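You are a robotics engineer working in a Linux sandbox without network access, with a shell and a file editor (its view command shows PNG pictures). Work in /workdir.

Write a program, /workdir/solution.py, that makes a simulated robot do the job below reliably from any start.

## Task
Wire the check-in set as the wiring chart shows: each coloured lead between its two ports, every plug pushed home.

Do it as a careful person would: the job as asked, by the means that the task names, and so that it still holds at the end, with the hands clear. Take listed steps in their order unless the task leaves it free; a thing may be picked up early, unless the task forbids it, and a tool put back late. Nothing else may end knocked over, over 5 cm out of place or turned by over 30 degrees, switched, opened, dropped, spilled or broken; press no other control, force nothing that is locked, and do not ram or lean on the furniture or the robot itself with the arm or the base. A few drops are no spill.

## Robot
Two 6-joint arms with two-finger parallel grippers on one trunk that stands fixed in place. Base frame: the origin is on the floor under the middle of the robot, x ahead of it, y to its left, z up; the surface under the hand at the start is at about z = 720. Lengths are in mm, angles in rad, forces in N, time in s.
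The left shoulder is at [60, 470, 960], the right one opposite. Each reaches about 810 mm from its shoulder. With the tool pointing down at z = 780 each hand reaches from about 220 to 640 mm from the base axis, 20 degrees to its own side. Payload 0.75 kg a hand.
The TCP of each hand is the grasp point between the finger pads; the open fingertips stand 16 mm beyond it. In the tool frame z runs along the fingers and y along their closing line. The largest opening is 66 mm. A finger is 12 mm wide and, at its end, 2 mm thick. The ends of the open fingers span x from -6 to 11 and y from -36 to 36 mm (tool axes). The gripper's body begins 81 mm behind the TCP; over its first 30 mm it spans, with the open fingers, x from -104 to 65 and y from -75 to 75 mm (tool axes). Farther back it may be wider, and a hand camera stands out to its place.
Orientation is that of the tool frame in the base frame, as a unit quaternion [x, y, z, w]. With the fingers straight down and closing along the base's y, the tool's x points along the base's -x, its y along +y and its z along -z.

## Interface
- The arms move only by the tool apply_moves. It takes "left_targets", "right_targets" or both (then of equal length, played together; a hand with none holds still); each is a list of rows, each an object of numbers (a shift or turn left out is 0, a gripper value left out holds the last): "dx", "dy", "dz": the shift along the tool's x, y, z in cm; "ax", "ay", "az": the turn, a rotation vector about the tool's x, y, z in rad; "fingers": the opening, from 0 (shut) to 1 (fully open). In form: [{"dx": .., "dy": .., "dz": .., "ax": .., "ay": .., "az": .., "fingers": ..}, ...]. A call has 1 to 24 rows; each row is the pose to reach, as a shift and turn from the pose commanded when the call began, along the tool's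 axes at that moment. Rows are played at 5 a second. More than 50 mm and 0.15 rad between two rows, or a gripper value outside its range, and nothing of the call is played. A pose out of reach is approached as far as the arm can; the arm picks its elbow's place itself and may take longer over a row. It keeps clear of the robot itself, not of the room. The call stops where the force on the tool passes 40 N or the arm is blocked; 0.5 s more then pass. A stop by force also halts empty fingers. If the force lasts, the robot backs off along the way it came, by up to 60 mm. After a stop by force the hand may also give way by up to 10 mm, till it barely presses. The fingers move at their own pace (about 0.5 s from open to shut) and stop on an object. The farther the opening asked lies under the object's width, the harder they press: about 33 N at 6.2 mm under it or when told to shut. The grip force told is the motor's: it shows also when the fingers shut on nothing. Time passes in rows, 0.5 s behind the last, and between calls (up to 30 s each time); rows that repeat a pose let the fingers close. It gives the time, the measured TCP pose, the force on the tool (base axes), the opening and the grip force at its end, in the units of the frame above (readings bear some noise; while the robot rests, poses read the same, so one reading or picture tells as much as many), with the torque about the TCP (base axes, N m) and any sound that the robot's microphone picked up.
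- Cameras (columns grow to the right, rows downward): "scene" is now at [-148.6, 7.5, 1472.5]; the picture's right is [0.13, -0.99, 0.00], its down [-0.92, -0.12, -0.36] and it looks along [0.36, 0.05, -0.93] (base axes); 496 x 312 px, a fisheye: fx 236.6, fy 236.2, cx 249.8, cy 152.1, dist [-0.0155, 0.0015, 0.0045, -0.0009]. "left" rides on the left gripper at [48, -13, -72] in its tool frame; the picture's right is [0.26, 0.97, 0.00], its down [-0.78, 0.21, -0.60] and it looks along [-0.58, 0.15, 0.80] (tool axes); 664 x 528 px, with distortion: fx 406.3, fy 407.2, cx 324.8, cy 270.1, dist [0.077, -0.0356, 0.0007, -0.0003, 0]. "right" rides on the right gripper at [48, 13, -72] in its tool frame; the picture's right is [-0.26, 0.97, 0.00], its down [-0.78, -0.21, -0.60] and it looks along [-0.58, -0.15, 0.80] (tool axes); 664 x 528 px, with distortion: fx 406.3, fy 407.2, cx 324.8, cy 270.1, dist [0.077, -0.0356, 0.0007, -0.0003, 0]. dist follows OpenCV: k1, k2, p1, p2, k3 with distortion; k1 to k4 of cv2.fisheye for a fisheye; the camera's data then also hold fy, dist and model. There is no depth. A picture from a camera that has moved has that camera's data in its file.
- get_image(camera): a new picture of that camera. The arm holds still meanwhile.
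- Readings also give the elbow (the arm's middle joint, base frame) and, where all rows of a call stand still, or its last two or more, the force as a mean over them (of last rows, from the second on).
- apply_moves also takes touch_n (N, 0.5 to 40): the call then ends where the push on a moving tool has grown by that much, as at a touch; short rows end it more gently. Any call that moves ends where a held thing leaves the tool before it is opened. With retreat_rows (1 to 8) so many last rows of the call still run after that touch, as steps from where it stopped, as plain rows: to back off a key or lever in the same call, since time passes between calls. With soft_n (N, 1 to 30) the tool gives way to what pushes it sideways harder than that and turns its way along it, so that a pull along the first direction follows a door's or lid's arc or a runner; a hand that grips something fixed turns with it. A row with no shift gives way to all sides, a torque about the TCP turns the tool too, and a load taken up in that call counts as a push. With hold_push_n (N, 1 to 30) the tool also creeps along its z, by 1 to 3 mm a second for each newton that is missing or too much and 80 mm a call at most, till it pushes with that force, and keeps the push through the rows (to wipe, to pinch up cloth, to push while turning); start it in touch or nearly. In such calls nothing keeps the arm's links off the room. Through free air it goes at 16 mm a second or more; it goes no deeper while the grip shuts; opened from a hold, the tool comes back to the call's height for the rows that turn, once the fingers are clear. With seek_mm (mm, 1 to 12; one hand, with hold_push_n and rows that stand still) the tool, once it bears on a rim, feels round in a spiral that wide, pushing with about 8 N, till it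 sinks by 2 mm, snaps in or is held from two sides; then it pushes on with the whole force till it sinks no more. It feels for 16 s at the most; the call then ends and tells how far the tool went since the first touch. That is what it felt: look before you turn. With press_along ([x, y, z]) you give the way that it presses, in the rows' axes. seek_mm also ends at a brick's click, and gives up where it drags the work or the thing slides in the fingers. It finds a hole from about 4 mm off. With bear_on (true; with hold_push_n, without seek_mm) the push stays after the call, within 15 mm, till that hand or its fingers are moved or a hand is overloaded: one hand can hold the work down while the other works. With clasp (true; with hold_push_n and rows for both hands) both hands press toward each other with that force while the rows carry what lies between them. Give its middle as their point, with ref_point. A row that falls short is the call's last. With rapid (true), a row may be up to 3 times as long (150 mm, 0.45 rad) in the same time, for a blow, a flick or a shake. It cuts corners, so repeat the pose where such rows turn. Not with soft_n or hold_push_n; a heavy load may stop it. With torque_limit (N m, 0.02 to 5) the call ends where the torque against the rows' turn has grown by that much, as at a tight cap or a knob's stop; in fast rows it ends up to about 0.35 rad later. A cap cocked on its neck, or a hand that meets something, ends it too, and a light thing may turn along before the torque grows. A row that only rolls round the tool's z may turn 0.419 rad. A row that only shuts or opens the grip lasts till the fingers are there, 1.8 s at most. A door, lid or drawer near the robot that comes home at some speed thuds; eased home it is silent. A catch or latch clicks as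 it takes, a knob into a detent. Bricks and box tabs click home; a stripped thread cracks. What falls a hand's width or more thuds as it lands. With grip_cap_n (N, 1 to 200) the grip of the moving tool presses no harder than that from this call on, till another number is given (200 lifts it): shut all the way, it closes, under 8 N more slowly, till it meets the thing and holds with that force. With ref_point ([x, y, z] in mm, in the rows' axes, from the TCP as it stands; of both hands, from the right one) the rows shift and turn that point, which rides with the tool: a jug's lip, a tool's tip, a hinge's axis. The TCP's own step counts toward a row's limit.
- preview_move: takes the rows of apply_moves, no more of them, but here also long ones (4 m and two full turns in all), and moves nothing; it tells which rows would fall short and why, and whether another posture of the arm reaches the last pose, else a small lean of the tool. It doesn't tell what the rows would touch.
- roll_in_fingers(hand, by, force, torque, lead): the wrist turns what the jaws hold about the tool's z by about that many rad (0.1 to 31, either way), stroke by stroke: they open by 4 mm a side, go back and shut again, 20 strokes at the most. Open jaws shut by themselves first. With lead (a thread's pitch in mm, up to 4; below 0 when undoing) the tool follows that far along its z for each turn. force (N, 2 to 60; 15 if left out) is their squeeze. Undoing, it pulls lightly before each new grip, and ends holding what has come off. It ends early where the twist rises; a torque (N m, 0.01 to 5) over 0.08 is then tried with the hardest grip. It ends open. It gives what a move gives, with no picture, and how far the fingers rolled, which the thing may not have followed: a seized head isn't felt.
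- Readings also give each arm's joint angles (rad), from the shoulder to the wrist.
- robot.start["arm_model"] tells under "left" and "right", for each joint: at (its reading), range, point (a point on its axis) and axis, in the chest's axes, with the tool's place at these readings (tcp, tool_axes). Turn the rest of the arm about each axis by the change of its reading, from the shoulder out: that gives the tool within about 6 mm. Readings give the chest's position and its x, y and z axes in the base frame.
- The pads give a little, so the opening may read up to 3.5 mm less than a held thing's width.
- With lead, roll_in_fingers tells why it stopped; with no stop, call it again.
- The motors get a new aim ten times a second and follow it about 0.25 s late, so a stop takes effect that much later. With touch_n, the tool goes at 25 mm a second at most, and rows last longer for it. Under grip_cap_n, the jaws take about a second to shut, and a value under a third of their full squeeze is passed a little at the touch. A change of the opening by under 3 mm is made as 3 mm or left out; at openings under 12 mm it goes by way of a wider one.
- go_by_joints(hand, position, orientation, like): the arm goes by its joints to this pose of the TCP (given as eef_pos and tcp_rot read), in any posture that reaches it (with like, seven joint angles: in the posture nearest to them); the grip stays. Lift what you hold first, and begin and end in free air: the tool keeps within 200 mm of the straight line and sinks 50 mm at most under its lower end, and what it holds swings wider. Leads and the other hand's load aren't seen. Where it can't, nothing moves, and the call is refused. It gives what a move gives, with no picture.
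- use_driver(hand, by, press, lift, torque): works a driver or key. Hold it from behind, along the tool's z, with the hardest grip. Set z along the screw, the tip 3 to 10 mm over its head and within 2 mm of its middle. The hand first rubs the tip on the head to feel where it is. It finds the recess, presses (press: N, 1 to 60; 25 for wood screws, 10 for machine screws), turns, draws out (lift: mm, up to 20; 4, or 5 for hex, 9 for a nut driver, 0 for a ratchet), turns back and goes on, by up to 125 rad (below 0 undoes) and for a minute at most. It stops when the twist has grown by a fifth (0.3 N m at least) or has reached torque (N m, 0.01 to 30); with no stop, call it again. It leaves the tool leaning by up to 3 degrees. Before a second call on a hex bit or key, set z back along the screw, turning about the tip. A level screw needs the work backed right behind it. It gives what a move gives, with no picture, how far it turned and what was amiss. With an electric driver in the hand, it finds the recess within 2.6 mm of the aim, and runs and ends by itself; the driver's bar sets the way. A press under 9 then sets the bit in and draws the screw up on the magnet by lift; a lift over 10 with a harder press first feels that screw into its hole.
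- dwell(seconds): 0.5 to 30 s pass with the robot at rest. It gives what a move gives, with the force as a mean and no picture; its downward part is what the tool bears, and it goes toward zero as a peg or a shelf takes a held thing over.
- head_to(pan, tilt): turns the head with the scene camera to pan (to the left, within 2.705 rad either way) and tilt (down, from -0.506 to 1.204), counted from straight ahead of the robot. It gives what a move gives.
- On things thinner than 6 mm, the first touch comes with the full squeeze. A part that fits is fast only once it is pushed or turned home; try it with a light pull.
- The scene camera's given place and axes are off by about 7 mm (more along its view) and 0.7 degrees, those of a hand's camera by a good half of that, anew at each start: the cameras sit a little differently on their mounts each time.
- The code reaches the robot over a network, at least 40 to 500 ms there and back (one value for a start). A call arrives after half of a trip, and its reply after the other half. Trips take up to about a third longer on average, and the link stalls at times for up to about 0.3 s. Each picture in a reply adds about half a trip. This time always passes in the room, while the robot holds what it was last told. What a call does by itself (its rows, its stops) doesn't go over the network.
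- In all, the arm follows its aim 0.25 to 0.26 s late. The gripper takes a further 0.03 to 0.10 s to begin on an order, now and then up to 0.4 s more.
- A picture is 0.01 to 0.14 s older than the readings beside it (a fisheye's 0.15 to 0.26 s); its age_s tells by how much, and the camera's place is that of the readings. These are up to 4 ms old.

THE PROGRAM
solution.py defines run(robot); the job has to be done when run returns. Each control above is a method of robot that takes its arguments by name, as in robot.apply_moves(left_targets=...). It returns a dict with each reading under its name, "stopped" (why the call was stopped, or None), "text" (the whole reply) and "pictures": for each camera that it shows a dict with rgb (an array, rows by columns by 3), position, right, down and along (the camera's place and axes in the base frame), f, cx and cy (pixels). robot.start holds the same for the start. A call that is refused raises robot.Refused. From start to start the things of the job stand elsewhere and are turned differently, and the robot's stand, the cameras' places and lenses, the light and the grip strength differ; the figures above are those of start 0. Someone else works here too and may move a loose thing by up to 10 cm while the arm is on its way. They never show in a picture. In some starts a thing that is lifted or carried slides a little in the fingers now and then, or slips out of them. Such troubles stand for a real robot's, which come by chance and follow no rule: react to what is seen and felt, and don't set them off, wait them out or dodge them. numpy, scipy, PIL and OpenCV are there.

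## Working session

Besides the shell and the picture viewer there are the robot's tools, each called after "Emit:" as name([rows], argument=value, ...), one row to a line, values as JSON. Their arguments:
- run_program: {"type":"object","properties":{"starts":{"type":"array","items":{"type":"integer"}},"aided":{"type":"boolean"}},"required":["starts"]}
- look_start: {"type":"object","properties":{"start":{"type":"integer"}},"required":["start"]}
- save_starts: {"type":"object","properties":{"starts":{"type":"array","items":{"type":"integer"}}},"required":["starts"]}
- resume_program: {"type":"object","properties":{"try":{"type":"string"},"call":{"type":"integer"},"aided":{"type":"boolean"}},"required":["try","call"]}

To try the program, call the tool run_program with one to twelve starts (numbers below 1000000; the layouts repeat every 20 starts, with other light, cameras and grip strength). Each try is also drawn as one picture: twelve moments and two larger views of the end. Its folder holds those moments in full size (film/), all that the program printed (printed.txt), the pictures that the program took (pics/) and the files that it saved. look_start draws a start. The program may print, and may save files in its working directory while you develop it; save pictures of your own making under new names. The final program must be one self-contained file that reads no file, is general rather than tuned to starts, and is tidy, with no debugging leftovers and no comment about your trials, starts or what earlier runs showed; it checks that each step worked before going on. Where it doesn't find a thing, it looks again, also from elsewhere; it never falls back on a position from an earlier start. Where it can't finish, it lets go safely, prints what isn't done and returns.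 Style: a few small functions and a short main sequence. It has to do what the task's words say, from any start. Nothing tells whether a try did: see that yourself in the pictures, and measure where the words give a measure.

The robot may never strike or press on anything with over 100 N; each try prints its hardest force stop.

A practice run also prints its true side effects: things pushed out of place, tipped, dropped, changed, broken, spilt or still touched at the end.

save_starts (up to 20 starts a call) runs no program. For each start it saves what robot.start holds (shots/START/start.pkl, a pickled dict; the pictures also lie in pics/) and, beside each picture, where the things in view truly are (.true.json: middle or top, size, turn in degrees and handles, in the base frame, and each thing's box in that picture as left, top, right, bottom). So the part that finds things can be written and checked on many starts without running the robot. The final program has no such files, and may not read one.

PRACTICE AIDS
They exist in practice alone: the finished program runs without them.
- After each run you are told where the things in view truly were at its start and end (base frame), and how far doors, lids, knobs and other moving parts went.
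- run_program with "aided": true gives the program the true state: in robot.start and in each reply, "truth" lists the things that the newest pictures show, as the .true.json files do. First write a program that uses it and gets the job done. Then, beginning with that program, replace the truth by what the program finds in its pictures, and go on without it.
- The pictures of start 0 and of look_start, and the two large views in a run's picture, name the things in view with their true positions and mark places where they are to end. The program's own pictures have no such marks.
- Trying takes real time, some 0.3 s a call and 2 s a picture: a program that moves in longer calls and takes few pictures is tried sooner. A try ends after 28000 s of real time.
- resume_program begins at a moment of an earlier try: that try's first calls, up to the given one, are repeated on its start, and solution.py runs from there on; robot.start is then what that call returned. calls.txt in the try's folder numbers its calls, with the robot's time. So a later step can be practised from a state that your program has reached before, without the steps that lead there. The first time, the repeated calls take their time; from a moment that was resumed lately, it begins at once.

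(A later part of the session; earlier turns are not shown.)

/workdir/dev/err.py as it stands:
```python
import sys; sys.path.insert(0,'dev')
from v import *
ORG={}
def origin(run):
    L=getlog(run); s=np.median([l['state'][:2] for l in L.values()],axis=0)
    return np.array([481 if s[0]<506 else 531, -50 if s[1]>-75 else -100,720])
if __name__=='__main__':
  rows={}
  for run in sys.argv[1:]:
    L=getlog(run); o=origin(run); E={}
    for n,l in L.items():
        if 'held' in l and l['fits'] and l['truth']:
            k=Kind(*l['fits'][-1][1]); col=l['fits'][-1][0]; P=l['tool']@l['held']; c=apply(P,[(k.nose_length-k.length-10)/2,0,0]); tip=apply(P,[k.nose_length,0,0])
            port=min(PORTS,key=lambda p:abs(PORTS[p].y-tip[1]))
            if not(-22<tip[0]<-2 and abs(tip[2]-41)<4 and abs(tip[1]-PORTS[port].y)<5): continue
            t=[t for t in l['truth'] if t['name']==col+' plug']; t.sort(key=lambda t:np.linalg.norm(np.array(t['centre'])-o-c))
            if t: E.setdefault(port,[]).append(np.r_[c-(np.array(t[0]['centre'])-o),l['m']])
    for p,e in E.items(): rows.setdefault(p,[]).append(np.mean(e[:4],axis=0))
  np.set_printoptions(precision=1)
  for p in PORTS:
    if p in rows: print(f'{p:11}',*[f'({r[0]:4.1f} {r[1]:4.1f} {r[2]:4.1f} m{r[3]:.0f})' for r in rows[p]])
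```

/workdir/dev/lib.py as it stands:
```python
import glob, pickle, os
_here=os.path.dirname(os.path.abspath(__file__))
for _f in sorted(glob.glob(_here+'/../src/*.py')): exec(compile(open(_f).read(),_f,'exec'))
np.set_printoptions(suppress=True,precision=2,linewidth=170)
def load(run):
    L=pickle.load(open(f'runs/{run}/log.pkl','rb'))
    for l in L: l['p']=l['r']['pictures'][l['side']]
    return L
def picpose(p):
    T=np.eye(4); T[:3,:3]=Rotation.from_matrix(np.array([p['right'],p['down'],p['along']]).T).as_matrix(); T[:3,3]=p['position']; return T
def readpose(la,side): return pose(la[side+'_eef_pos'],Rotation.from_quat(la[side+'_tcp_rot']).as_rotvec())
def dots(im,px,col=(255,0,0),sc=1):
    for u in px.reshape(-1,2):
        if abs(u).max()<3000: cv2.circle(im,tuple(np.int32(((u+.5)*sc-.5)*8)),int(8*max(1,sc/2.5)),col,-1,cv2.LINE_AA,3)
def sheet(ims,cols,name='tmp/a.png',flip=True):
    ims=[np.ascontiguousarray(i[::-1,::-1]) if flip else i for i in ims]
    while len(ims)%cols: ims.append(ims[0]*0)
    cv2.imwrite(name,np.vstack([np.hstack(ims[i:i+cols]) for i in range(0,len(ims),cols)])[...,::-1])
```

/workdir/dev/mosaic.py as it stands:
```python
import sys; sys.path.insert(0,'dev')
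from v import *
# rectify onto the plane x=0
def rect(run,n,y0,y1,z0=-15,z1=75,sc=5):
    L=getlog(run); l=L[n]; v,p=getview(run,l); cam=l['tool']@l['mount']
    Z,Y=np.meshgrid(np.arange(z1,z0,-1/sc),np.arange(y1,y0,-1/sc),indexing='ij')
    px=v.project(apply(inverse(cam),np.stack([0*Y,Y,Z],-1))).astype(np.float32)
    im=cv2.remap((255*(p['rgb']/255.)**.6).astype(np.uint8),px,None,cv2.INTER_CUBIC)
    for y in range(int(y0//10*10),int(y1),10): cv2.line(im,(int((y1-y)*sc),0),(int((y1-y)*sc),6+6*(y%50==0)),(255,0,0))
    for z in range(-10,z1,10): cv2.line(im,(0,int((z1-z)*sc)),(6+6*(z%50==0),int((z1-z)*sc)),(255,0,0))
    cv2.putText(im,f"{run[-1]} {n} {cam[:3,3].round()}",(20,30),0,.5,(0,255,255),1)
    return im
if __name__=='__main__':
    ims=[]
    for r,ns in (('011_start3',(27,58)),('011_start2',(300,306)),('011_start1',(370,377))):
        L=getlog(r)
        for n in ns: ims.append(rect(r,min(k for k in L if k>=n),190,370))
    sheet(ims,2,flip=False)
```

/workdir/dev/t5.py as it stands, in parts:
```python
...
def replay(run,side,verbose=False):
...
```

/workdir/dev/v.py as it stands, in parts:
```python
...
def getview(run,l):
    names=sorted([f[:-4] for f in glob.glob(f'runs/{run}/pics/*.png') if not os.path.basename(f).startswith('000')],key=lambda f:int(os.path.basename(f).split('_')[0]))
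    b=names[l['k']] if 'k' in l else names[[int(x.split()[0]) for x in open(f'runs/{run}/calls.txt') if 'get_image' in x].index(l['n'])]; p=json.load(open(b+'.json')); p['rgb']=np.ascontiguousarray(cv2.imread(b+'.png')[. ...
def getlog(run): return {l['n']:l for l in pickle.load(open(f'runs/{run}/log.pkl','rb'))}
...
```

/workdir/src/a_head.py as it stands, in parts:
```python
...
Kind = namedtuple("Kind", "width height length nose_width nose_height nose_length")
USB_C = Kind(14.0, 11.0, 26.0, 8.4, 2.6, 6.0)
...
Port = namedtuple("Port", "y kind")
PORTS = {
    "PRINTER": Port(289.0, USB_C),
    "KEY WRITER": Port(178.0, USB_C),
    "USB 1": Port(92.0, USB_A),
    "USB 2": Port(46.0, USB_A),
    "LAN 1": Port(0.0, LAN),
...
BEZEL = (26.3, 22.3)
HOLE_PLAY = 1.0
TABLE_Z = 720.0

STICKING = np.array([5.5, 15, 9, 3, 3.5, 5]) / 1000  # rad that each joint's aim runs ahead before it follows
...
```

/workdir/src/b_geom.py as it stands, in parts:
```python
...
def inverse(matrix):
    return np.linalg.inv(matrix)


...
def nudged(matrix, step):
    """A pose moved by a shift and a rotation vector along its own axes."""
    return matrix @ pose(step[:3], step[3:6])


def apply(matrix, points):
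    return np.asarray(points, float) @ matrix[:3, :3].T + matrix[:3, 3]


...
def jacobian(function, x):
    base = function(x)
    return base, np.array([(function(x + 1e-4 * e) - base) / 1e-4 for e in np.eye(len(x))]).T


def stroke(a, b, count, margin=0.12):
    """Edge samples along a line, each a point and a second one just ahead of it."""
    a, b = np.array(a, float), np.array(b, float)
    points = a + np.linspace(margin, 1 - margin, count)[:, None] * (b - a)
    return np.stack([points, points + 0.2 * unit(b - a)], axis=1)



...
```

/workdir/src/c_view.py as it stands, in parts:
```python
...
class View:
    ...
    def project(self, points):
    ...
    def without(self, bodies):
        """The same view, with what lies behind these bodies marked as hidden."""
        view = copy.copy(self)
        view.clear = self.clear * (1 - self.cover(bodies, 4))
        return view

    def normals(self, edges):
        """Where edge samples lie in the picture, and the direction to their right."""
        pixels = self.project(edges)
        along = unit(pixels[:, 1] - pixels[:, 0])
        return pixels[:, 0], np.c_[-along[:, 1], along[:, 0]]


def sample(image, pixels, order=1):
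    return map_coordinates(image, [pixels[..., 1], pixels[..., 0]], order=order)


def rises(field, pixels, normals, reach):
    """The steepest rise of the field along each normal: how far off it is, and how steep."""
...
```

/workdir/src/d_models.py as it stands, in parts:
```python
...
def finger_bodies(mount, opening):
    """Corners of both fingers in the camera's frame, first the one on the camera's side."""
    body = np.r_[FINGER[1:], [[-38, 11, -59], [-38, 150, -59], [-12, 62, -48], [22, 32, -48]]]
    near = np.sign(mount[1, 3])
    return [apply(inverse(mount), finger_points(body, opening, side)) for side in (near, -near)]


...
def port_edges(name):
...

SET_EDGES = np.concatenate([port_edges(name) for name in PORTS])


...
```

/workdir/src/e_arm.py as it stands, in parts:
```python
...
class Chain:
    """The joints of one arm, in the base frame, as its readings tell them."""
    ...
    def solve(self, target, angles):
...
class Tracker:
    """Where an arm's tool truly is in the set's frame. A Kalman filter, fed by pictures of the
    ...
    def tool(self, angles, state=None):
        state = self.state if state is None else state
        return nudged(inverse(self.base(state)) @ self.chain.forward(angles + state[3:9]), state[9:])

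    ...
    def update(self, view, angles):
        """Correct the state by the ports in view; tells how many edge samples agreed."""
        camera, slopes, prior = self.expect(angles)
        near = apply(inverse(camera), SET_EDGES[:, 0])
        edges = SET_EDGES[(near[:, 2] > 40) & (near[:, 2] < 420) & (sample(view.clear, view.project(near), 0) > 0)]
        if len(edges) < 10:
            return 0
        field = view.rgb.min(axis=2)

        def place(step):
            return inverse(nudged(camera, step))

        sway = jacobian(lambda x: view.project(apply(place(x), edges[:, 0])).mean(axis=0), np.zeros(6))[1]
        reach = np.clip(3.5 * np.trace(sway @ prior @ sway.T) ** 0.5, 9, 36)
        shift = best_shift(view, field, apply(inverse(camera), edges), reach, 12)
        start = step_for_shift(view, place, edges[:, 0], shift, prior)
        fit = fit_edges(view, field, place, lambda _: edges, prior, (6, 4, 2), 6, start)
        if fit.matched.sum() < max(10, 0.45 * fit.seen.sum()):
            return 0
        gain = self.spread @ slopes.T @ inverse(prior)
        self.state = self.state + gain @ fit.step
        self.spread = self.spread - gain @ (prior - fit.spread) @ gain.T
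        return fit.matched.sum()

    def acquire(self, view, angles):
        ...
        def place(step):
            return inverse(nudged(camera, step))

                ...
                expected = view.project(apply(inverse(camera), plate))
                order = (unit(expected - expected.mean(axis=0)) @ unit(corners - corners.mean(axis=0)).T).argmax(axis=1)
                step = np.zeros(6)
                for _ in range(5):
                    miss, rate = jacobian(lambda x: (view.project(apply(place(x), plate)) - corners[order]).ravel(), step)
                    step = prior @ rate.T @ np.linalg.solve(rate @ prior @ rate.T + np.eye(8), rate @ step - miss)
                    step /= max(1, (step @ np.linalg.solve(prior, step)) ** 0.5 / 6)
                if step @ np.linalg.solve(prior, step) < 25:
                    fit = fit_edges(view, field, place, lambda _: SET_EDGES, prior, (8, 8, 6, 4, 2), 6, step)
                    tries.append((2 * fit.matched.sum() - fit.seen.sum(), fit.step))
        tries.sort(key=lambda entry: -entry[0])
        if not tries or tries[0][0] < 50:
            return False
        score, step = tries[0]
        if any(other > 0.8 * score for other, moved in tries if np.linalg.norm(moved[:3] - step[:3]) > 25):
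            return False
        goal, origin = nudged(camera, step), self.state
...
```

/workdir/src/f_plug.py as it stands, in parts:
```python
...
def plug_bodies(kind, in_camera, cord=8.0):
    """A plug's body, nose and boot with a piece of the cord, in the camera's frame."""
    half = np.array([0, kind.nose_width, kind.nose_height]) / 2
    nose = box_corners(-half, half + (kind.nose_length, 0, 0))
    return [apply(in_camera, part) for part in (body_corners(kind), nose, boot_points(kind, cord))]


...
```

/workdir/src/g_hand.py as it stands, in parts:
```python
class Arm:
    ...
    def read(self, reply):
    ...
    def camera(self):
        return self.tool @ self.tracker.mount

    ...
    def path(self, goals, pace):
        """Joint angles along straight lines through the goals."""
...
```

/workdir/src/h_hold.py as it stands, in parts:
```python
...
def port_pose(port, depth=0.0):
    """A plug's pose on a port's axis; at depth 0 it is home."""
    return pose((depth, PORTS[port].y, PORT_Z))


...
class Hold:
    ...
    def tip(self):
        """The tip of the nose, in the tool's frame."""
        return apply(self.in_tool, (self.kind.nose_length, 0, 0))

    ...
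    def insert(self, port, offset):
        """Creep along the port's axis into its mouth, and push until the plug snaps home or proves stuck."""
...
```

View /workdir/tmp/a.png

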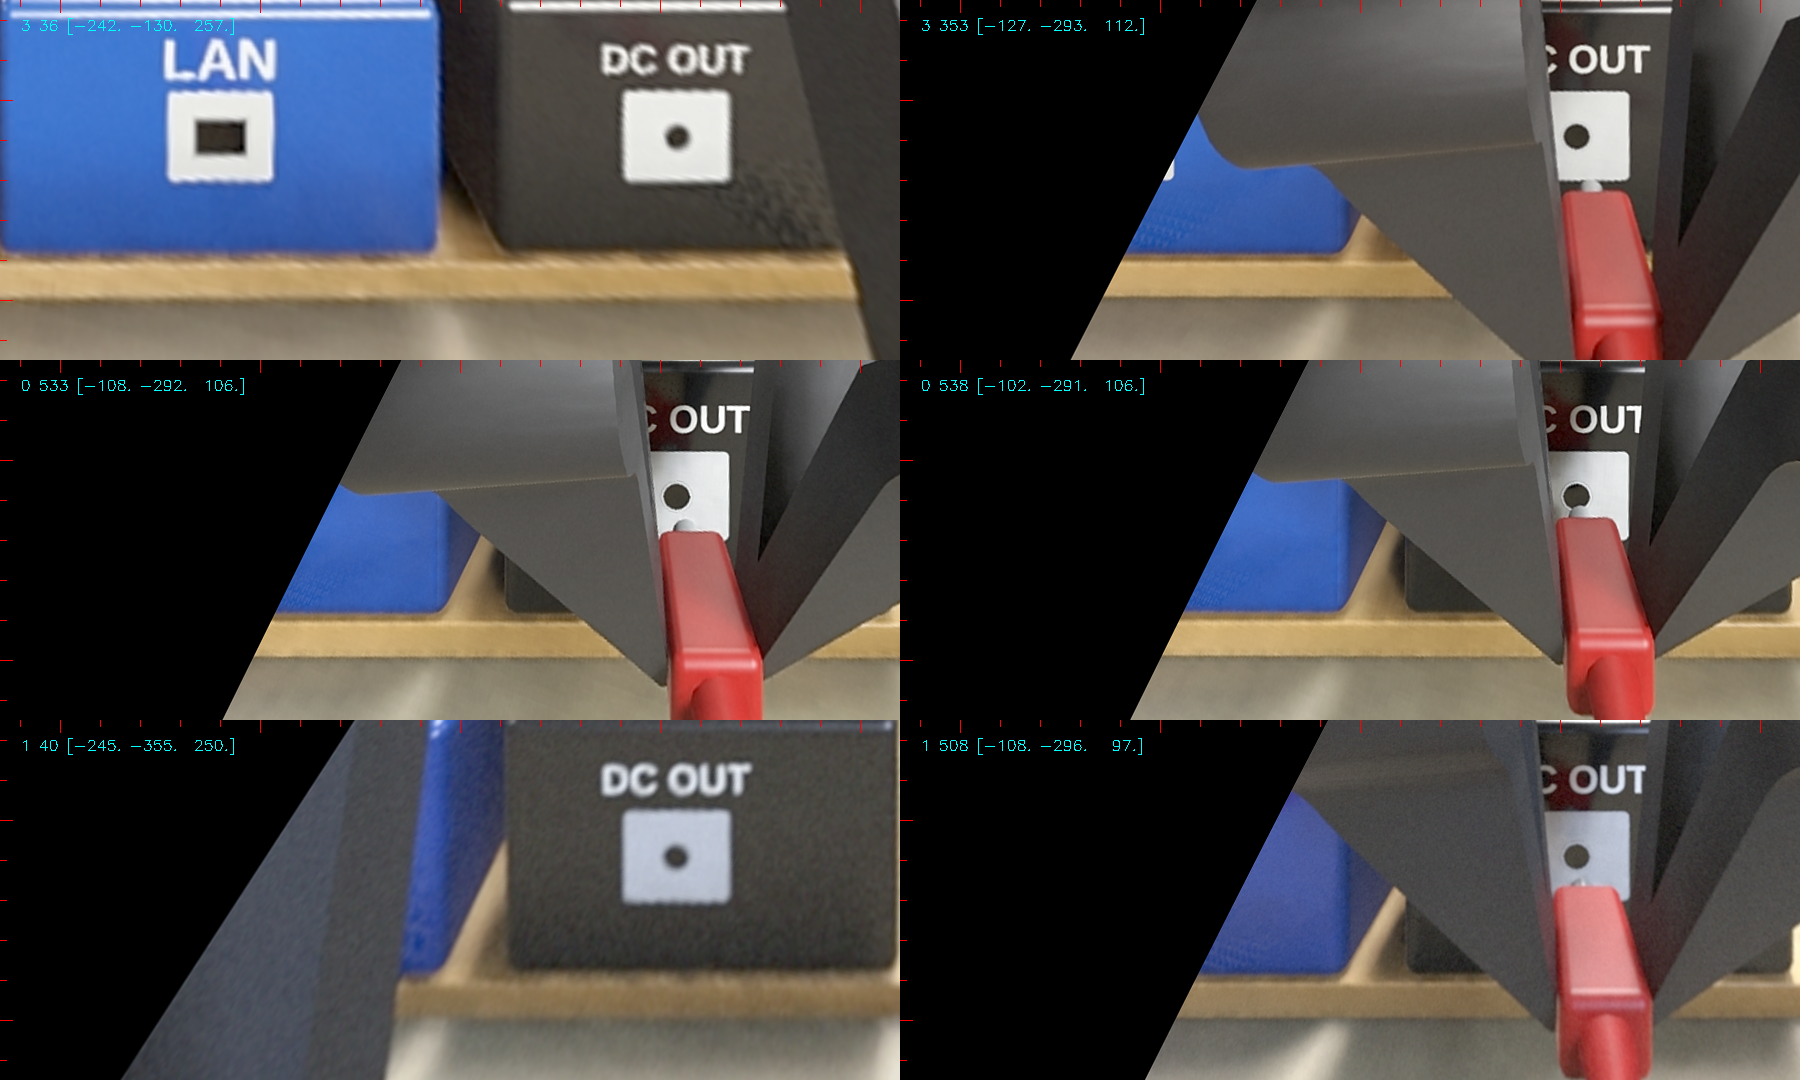

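```bash
cd /workdir && cat > dev/ba3.py <<'E'
import sys; sys.path.insert(0,'dev')
from v import *
BOX=[(360,237),(124,-124),(-135,-245),(-261,-359)]
PN=list(PORTS)
# params: 8 side ys, side x, bottom x, bottom z, bloom of box edges, port ys
th=np.r_[np.ravel(BOX),2.5,1.0,12.0,np.zeros(9)]
PE=[port_edges(n) for n in PN]
def model(th):
    E=[];tag=[]
    for k in range(4):
        yl,yr=th[2*k:2*k+2]; n=int((BOX[k][0]-BOX[k][1])/6)
        for j,e in enumerate((stroke((th[8],yl,32),(th[8],yl,15),6,0),stroke((th[9],yl-5,th[10]),(th[9],yr+5,th[10]),n,0),stroke((th[8],yr,15),(th[8],yr,32),6,0))):
            E.append(e); tag+=[3*k+j]*len(e)
    for k,e in enumerate(PE): E.append(e+[0,th[11+k],0]); tag+=[12+k]*len(e)
    return np.concatenate(E),np.array(tag)
FIELD={'min':lambda v:v.rgb.min(2),'red':lambda v:v.rgb[...,0],'grey':lambda v:v.rgb@np.float32([.5,.5,0])}[sys.argv[1]]
frames=[]
for run in ['011_start0','011_start1','011_start2','011_start3']:
    for n,l in getlog(run).items():
        if l['m']<25 or (n%3 and abs(l['tool'][1,3])<150): continue
        v,p=getview(run,l); cam=l['tool']@l['mount']
        b=finger_bodies(l['mount'],l['opening'])+[x for s in l['seated'] for x in plug_bodies(PORTS[s].kind,inverse(cam)@port_pose(s))]
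        if 'held' in l and l['fits']: b+=plug_bodies(Kind(*l['fits'][-1][1]),inverse(l['mount'])@l['held'],30)
        v=v.without(b); v.field=FIELD(v).astype(np.uint8); v.rgb=None
        frames.append([v,cam,np.zeros(7)])
print(len(frames))
W=np.diag(1/np.r_[[2.]*3,[.01]*3,.35]**2)
for it,reach in enumerate((7,5,3,3,2)):
    E,tag=model(th); dE=np.array([(model(th+1e-2*e)[0][:,0]-E[:,0]) for e in np.eye(len(th))])
    S=np.diag(np.r_[[1e-2]*11,[1e-1]*9]); S[11+4,11+4]=1e6; g=np.zeros(len(th)); res={}; upd=[]
    for f in frames:
        v,cam,x=f; T=inverse(nudged(cam,x)); P=apply(T,E); px,nr=v.normals(P); c=nudged(cam,x)[:3,3]
        ok=(P[:,0,2]>40)&(P[:,0,2]<420)&(sample(v.clear,px,0)>0)
        ok&=~((tag<12)&(tag%3==0)&(c[1]>E[:,0,1]))&~((tag<12)&(tag%3==2)&(c[1]<E[:,0,1]))
        i=np.where(ok)[0]; off,st=rises(v.field.astype(np.float32),px[i],nr[i],reach); found=px[i]+off[:,None]*nr[i]
        m=lambda y,pts=E[i,0]:((v.project(apply(inverse(nudged(cam,y)),pts))-found)*nr[i]).sum(1)-y[6]
        r,A=jacobian(m,x); B=np.array([(m(x,E[i,0]+d[i])-r)/1e-2 for d in dE]).T
        w=(st>6)/(1+(r/(reach/4))**2)/.6**2
        H=(A.T*w)@A+W; C=(A.T*w)@B; ga=A.T@(w*r)+W@x
        S+=(B.T*w)@B-C.T@np.linalg.solve(H,C); g+=B.T@(w*r)-C.T@np.linalg.solve(H,ga); upd.append((H,C,ga))
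        for t in set(tag[i]): res.setdefault(t,[]).extend(np.where(st>6,r,9)[tag[i]==t])
    d=-np.linalg.solve(S,g); th=th+d
    for f,(H,C,ga) in zip(frames,upd): f[2]=f[2]-np.linalg.solve(H,ga+C@d)
    print(th.round(2))
for t in sorted(res):
    r=np.array(res[t]); k=abs(r)<1.2; print(t if t<12 else PN[t-12],len(r),k.mean().round(2),r[k].mean().round(2),r[k].std().round(2),end=' | ')
print('\nbloom',np.mean([f[2][6] for f in frames]))
E
time python3 dev/ba3.py min; python3 dev/ba3.py grey
```

```text
386
[ 361.24  236.32  124.16 -124.3  -134.62 -245.42 -260.45 -359.86    2.74    1.78    9.47   -0.62    0.09   -0.23   -0.14    0.      0.12    0.12   -0.1    -0.24]
[ 362.09  236.42  124.12 -124.2  -134.55 -245.52 -260.5  -360.26    2.94    2.24    8.4    -0.33    0.06   -0.3    -0.19    0.      0.15    0.18   -0.05   -0.37]
[ 362.21  236.44  124.29 -124.01 -134.5  -245.44 -260.36 -360.21    3.04    2.26    8.15   -0.29    0.08   -0.28   -0.18    0.      0.16    0.19    0.03   -0.25]
[ 362.06  236.4   124.28 -123.97 -134.51 -245.44 -260.38 -360.23    3.05    2.1     8.12   -0.37    0.07   -0.25   -0.16    0.      0.15    0.17    0.04   -0.25]
[ 361.9   236.44  124.32 -124.06 -134.51 -245.34 -260.36 -360.02    2.97    1.88    8.18   -0.4     0.09   -0.21   -0.14    0.      0.14    0.15    0.08   -0.12]
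0 207 0.96 -0.01 0.16 | 1 1816 0.73 -0.05 0.53 | 2 111 0.33 0.01 0.69 | 3 240 0.05 -0.05 0.53 | 4 3289 0.78 -0.19 0.34 | 5 195 0.01 -0.1 0.05 | 6 345 0.29 0.03 0.4 | 7 1919 0.68 -0.03 0.45 | 8 401 0.62 0.01 0.41 | 9 145 0.17 -0.01 0.45 | 10 1692 0.8 -0.07 0.43 | 11 430 0.95 -0.02 0.16 | PRINTER 3679 0.89 0.01 0.26 | KEY WRITER 817 0.95 0.02 0.27 | USB 1 3219 0.96 -0.02 0.22 | USB 2 1475 0.97 0.01 0.18 | LAN 1 2984 0.95 0.01 0.25 | LAN 2 2179 0.95 0.0 0.27 | DC IN 1785 0.96 0.01 0.21 | DOOR LOCKS 3794 0.96 -0.02 0.24 | POWER 4274 0.94 0.0 0.21 | 
bloom 0.07027855752565036
386
[ 361.72  236.34  124.25 -123.09 -134.32 -245.24 -260.01 -359.21    2.86    1.42    9.77   -0.32    0.29   -0.11   -0.09   -0.      0.1     0.13    0.14    0.31]
[ 362.46  236.39  124.37 -122.92 -134.23 -245.16 -259.92 -359.29    2.99    1.83    8.92   -0.02    0.28   -0.16   -0.11   -0.      0.12    0.17    0.28    0.4 ]
[ 362.84  236.47  124.41 -122.56 -134.19 -245.12 -259.8  -359.19    3.08    2.07    8.56    0.18    0.35   -0.2    -0.14   -0.      0.13    0.2     0.33    0.49]
[ 362.87  236.44  124.52 -122.64 -134.15 -245.13 -259.8  -359.22    3.14    2.14    8.38    0.15    0.33   -0.22   -0.15   -0.      0.14    0.21    0.34    0.49]
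[ 362.89  236.43  124.56 -122.68 -134.15 -245.13 -259.79 -359.13    3.13    2.13    8.31    0.18    0.35   -0.22   -0.15   -0.      0.14    0.2     0.33    0.52]
0 207 0.97 -0.0 0.17 | 1 1813 0.67 0.01 0.54 | 2 110 0.39 -0.09 0.6 | 3 235 0.05 0.03 0.5 | 4 3270 0.7 -0.17 0.44 | 5 184 0.02 0.34 0.29 | 6 341 0.19 0.04 0.4 | 7 1917 0.81 -0.15 0.34 | 8 407 0.49 -0.0 0.35 | 9 145 0.32 -0.02 0.37 | 10 1693 0.74 -0.08 0.44 | 11 418 0.98 -0.0 0.14 | PRINTER 3676 0.88 0.0 0.26 | KEY WRITER 823 0.94 -0.01 0.27 | USB 1 3214 0.95 -0.01 0.24 | USB 2 1474 0.97 0.02 0.2 | LAN 1 2981 0.93 -0.0 0.26 | LAN 2 2175 0.94 -0.01 0.28 | DC IN 1785 0.96 0.03 0.22 | DOOR LOCKS 3790 0.97 0.0 0.22 | POWER 4275 0.96 0.02 0.2 | 
bloom 0.07549496924865234
real	0m13.579s
user	0m12.914s
sys	0m0.471s
```

```bash
cd /workdir && python3 - <<'E'
import sys; sys.path.insert(0,'dev')
from mosaic import *
for r,ns,y in (('011_start3',(27,58),248),('011_start2',(301,306),248),('011_start1',(370,377),350),('011_start0',(538,),-270),('011_start1',(508,),-350),('011_start0',(538,),-225)):
    L=getlog(r)
    for n in ns:
        l=L[n]; v,p=getview(r,l); cam=l['tool']@l['mount']; z=np.arange(14,-2,-.5)
        P=np.stack(np.broadcast_arrays(0,y+np.arange(-4,4,.5)[:,None],z),-1); px=v.project(apply(inverse(cam),P))
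        print(r[-1],n,cam[[0,2],3].round())
        for c in (0,2): print(' '.join(f'{x:3.0f}' for x in sample(v.rgb[...,c],px).mean(0)))
print(' '.join(f'{x:3.0f}' if x%1==0 else '   ' for x in z))
E
```

```text
3 27 [-240.  261.]
 39  46  56  71  89 108 128 150 171 191 205 215 218 219 218 216 215 215 214 213 212 210 207 202 195 184 171 157 143 132 125 122
 25  26  29  34  41  50  60  73  86  97 105 108 106 103  98  94  91  89  88  88  88  88  88  88  87  84  80  76  73  71  71  73
3 58 [-120.  103.]
 30  31  31  31  36  55  87 114 130 159 200 229 231 221 216 215 214 213 212 210 209 208 207 204 200 197 188 164 132 114 113 117
 28  28  27  25  22  28  41  50  52  72 107 132 126 107  96  91  90  89  88  86  86  85  84  82  80  80  80  73  62  61  69  75
2 301 [-175.   50.]
 37  34  29  25  21  19  21  39  71 113 154 143 133 132 130 127 125 123 121 118 116 113 109 104 102  93  73  79  90  98 107 117
 25  23  19  15  12  10   7  13  26  49  77  63  53  53  52  51  49  49  48  47  47  46  44  42  43  40  29  42  54  60  66  72
2 306 [-155.  125.]
 25  24  23  21  22  30  51  66  70  82 117 141 135 127 126 125 123 121 119 116 114 112 109 105 102 100  95  82  70  68  69  72
 18  17  15  14  11  13  24  29  23  26  51  67  55  46  44  43  42  42  41  39  39  38  37  36  35  36  37  35  34  39  43  45
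1 370 [-138.   99.]
 30  27  23  19  18  24  46  67  74  83 107 117 111 106 104 102 102 104 104 103 102 101 100  98  96  94  86  73  65  64  68  73
 24  21  17  13  10  11  24  36  33  32  45  48  40  36  35  35  36  37  38  38  38  38  38  37  37  39  39  36  37  41  46  51
1 377 [-118.  101.]
 20  19  19  20  29  54  80  88  93 114 133 132 127 126 125 124 123 122 121 121 120 118 116 114 111 106  92  78  73  75  80  84
 16  16  13  12  14  29  44  43  38  48  59  53  47  46  45  46  45  46  46  46  46  45  46  45  45  46  44  43  48  52  57  59
0 538 [-102.  106.]
 16  17  18  24  42  63  69  72  99 141 161 150 144 141 141 141 141 141 142 141 141 142 141 140 140 136 103  77  75  78  81  82
 13  12  11  11  19  26  23  18  31  58  68  54  47  46  47  47  48  48  49  49  49  50  50  49  52  58  45  37  45  49  52  53
1 508 [-108.   97.]
 32  31  28  28  33  49  66  75  87 110 127 125 113 108 105 103 101  99  99  97  97  95  92  88  86  83  72  57  50  50  52  54
 26  24  22  20  20  28  35  37  43  59  72  67  52  45  43  42  41  41  40  40  40  39  38  37  38  39  37  32  33  36  39  42
0 538 [-102.  106.]
 19  20  24  38  67  86  94 104 144 183 195 186 183 181 181 181 181 180 180 179 179 178 174 170 168 154  98  77  79  83  86  88
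131 123 110  93  72  48  35  32  56  80  83  72  69  68  69  70  71  72  72  73  73  73  73  71  74  75  44  43  51  56  58  59
 14      13      12      11      10       9       8       7       6       5       4       3       2       1       0      -1    
```

```bash
cd /workdir && sed -e 's/ok&=~((tag<12)&(tag%3==0)/ok\&=np.isin(tag,(0,2,9,11))|(tag>=12); ok\&=~((tag<12)\&(tag%3==0)/' -e 's/stroke((th\[8\],yl,32),(th\[8\],yl,15),6,0)/stroke((th[8],yl,40 if k==0 else 22),(th[8],yl,15),6,0)/; s/stroke((th\[8\],yr,15),(th\[8\],yr,32),6,0)/stroke((th[8],yr,15),(th[8],yr,40 if k==3 else 22),6,0)/' -e 's/BOX=.*/BOX=[(362,236.4),(124,-124),(-135,-245),(-260.4,-360)]/' dev/ba3.py > dev/ba4.py; python3 dev/ba4.py min | tail -3; python3 dev/ba4.py grey | tail -3;  python3 dev/ba4.py red | tail -3
```

```text
[ 361.53  235.81  124.   -124.   -135.   -245.   -260.62 -359.66    2.62    1.     12.     -0.48    0.19   -0.13   -0.1    -0.      0.08    0.07   -0.     -0.06]
0 206 0.97 0.0 0.12 | 2 114 0.46 -0.12 0.28 | 9 146 0.18 -0.02 0.18 | 11 412 0.97 -0.0 0.12 | PRINTER 3666 0.92 0.02 0.23 | KEY WRITER 818 0.95 0.03 0.24 | USB 1 3219 0.97 -0.03 0.19 | USB 2 1472 0.98 0.0 0.16 | LAN 1 2984 0.95 -0.01 0.22 | LAN 2 2174 0.95 -0.0 0.24 | DC IN 1783 0.97 0.01 0.17 | DOOR LOCKS 3790 0.97 -0.02 0.18 | POWER 4265 0.96 0.02 0.17 | 
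bloom 0.057487998835512755
[ 361.51  235.77  124.   -124.   -135.   -245.   -260.58 -359.62    2.69    1.     12.     -0.51    0.16   -0.15   -0.11   -0.      0.09    0.09    0.02   -0.02]
0 207 0.99 0.0 0.12 | 2 114 0.71 -0.01 0.32 | 9 146 0.36 -0.02 0.19 | 11 412 0.98 -0.0 0.12 | PRINTER 3666 0.92 0.02 0.23 | KEY WRITER 818 0.95 0.03 0.24 | USB 1 3219 0.97 -0.03 0.19 | USB 2 1472 0.98 0.0 0.16 | LAN 1 2984 0.95 -0.01 0.22 | LAN 2 2174 0.96 -0.0 0.24 | DC IN 1784 0.97 0.01 0.17 | DOOR LOCKS 3789 0.97 -0.02 0.18 | POWER 4266 0.96 0.02 0.17 | 
bloom 0.049386586468633586
[ 361.51  235.77  124.   -124.   -135.   -245.   -260.56 -359.6     2.71    1.     12.     -0.51    0.16   -0.15   -0.11   -0.      0.09    0.09    0.03   -0.  ]
0 207 0.98 0.0 0.12 | 2 114 0.75 -0.02 0.29 | 9 146 0.45 -0.02 0.2 | 11 412 0.97 0.0 0.12 | PRINTER 3667 0.92 0.02 0.23 | KEY WRITER 818 0.96 0.04 0.24 | USB 1 3219 0.97 -0.02 0.19 | USB 2 1472 0.98 0.0 0.17 | LAN 1 2984 0.95 -0.01 0.22 | LAN 2 2174 0.96 -0.0 0.24 | DC IN 1784 0.97 0.01 0.17 | DOOR LOCKS 3789 0.97 -0.02 0.19 | POWER 4267 0.96 0.02 0.17 | 
bloom 0.04725818477716123
```

```bash
cd /workdir && python3 - <<'E'
import re
def sub(f,a,b):
    s=open(f).read(); assert s.count(a)==1,(f,a,s.count(a)); open(f,'w').write(s.replace(a,b))
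sub('src/a_head.py','Port(289.0, USB_C)','Port(288.5, USB_C)')
sub('src/a_head.py','Port(178.0, USB_C)','Port(178.1, USB_C)')
sub('src/d_models.py','''SET_EDGES = np.concatenate([port_edges(name) for name in PORTS])
''','''PORT_EDGES = np.concatenate([port_edges(name) for name in PORTS])


def set_edges(camera_y):
    """Edge samples of the ports, and of those sides of the black boxes that stand out from the camera's place."""
    sides = [stroke(*[(2.7, y, 14.5), (2.7, y, top)][::-way], int(top / 2) - 5, 0)
             for y, way, top in BOX_SIDES if way * (y - camera_y) > 0]
    return np.concatenate([PORT_EDGES, *sides])
''')
sub('src/a_head.py','HOLE_PLAY = 1.0\n','HOLE_PLAY = 1.0\nBOX_SIDES = ((361.5, 1, 42), (235.8, -1, 22), (-260.6, 1, 22), (-359.6, -1, 42))  # y, way it faces, height\n')
sub('src/e_arm.py','''        near = apply(inverse(camera), SET_EDGES[:, 0])
        edges = SET_EDGES[(near''','''        edges = set_edges(camera[1, 3])
        near = apply(inverse(camera), edges[:, 0])
        edges = edges[(near''')
sub('src/e_arm.py','''            return 0
        field = view.rgb.min(axis=2)
''','''            return 0
        field = view.rgb[..., :2].mean(axis=2)
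''')
sub('src/e_arm.py','lambda _: SET_EDGES','lambda _: PORT_EDGES')
E
sed -i 's/SET_EDGES/PORT_EDGES/g' dev/v.py
cat > dev/replay.py <<'E'
import sys; sys.path.insert(0,'dev')
from err import *
# replay the tracker over logged looks; error of the held plug near the ports
if os.environ.get('X'): exec(os.environ['X'])
rows={}
for run in sys.argv[1:]:
    L=getlog(run); o=origin(run); E={}; T={}; st=pickle.load(open(f"shots/{int(run.split('start')[1])%20}/start.pkl",'rb'))
    for n,l in L.items():
        if l['side'] not in T:
            t=T[l['side']]=Tracker(Chain(st,l['side']),l['mount']); t.state=l['state'].copy(); t.spread=np.diag(np.r_[5,5,.01,.01,.008,.008,.02,.02,.02,t.LOCAL]**2)
        t=T[l['side']]; v,p=getview(run,l); cam=t.tool(l['angles'])@t.mount
        b=finger_bodies(l['mount'],l['opening'])+[x for s in l['seated'] for x in plug_bodies(PORTS[s].kind,inverse(cam)@port_pose(s))]
        held='held' in l and l['fits']
        if held: k=Kind(*l['fits'][-1][1]); b+=plug_bodies(k,inverse(l['mount'])@l['held'],30)
        m=t.update(v.without(b),l['angles'])
        if held and l['truth']:
            col=l['fits'][-1][0]; P=t.tool(l['angles'])@l['held']; c=apply(P,[(k.nose_length-k.length-10)/2,0,0]); tip=apply(P,[k.nose_length,0,0])
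            port=min(PORTS,key=lambda p:abs(PORTS[p].y-tip[1]))
            if not(-22<tip[0]<-2 and abs(tip[2]-41)<4 and abs(tip[1]-PORTS[port].y)<5): continue
            tt=[x for x in l['truth'] if x['name']==col+' plug']; tt.sort(key=lambda x:np.linalg.norm(np.array(x['centre'])-o-c))
            if tt: E.setdefault(port,[]).append(np.r_[c-(np.array(tt[0]['centre'])-o),m])
    for p,e in E.items(): rows.setdefault(p,[]).append(np.mean(e[1:4],axis=0))
for p in PORTS:
    if p in rows: print(f'{p:11}',*[f'({r[0]:4.1f} {r[1]:4.1f} {r[2]:4.1f} m{r[3]:.0f})' for r in rows[p]])
print('std',np.concatenate([r-np.mean(r,0) for r in rows.values()]).std(0))
E
time python3 dev/replay.py 011_start0 011_start1 011_start2 011_start3
```

```text
PRINTER     (-0.2  0.6  2.5 m24) ( 0.9  0.4 -0.6 m25) ( 0.3  0.5  0.2 m25) ( 2.4  0.7 -1.7 m25)
KEY WRITER  ( 1.2  0.0 -0.4 m42) ( 0.5  0.3 -0.3 m41) ( 1.0  0.3  0.2 m53) ( 1.2  0.3  0.0 m26)
USB 1       ( 1.3  0.4 -0.6 m41) ( 1.3  0.1 -0.8 m54) ( 0.4  0.1 -0.3 m32) ( 1.4  0.7 -0.5 m32)
USB 2       ( 0.3  0.4 -0.4 m44) (-0.3  0.3  0.1 m71) (-0.2  0.2  0.4 m42) ( 0.4  0.3 -0.2 m47)
LAN 2       ( 0.5 -0.2 -0.3 m31) (-0.3  0.2  0.2 m30) ( 1.2 -0.6 -0.9 m24) ( 0.6 -0.4 -0.5 m31)
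DC IN       (-0.1  0.0  0.0 m71) ( 0.1  0.2 -0.0 m51) ( 0.3 -0.0 -0.2 m61) ( 0.9 -0.1 -0.6 m79)
DOOR LOCKS  ( 0.5 -0.2  0.0 m43) ( 1.6  0.0 -0.5 m46) ( 1.1 -0.6 -0.5 m28) ( 0.7 -0.3  0.2 m35)
POWER       (-0.0 -0.0  0.3 m18) ( 0.5 -0.2 -0.1 m17) ( 0.1 -0.4 -0.6 m14) ( 1.4  0.0 -1.2 m19)
std [0.52 0.19 0.63 7.74]
real	0m27.490s
user	0m26.827s
sys	0m0.392s
```

```bash
cd /workdir && python3 - <<'E'
s=open('dev/replay.py').read()
s=s.replace("            if not(-22<tip","""            if os.environ.get('V') and int(os.environ['V'].split()[0])<=n<=int(os.environ['V'].split()[1]):
                tt=[x for x in l['truth'] if x['name']==col+' plug']; tt.sort(key=lambda x:np.linalg.norm(np.array(x['centre'])-o-c))
                print(n,c,c-(np.array(tt[0]['centre'])-o),'tool',t.tool(l['angles'])[:3,3]-l['tool'][:3,3],m,l['fits'][-1][3])
            if not(-22<tip""")
open('dev/replay.py','w').write(s)
E
V="40 90" python3 dev/replay.py 011_start3 | head -16; python3 dev/v.py 011_start3 4 3.2 140 47 49 51 52 54 56 58 68
```

```text
52 [-41.39 334.66  26.72] [ 1.61  1.66 -0.28] tool [-0.01 -0.26 -0.21] 0 (29, 36)
54 [-64.82 288.41  81.04] [ 2.18  1.41 -0.96] tool [ 0.16 -1.2   0.08] 22 (31, 37)
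56 [-50.36 285.88  39.37] [ 2.64  0.88 -1.63] tool [ 0.07 -0.77 -0.01] 33 (32, 37)
58 [-41.62 287.8   40.16] [ 2.38  0.8  -1.84] tool [ 0.15 -0.73 -0.05] 31 (27, 37)
63 [-35.37 287.54  40.38] [ 2.63  0.54 -1.62] tool [-0.17 -0.73  0.11] 27 (32, 37)
68 [-30.91 288.55  42.6 ] [ 2.09  0.55 -1.4 ] tool [-0.65 -0.8   0.34] 25 (32, 37)
72 [-28.47 288.09  41.93] [ 2.53  1.09 -2.07] tool [-0.82 -0.81  0.34] 24 (33, 37)
78 [-19.53 287.46  43.82] [ 2.47  0.46 -1.18] tool [-0.92 -0.92  0.11] 28 (26, 37)
80 [-19.75 285.23  42.17] [ 2.25  0.23 -1.83] tool [-1.   -1.01  0.07] 28 (28, 37)
82 [-19.83 285.23  42.17] [ 2.17  0.23 -1.83] tool [-1.05 -1.06  0.04] 27 (24, 37)
84 [-20.09 285.2   42.25] [ 1.91  0.2  -1.75] tool [-1.1  -1.07 -0.  ] 28 (31, 37)
86 [-19.14 285.32  42.13] [ 2.86  0.32 -1.87] tool [-0.59 -1.31  0.04] 29 (25, 38)
88 [ -7.78 284.94  48.4 ] [12.22  0.94 -4.6 ] tool [-0.98 -1.33  0.03] 24 (5, 40)
90 [ -7.92 284.6   48.02] [12.08  0.6  -4.98] tool [-0.49 -0.8   0.01] 23 (5, 37)
PRINTER     ( 2.4  0.7 -1.7 m25)
KEY WRITER  ( 1.2  0.3  0.0 m26)
```

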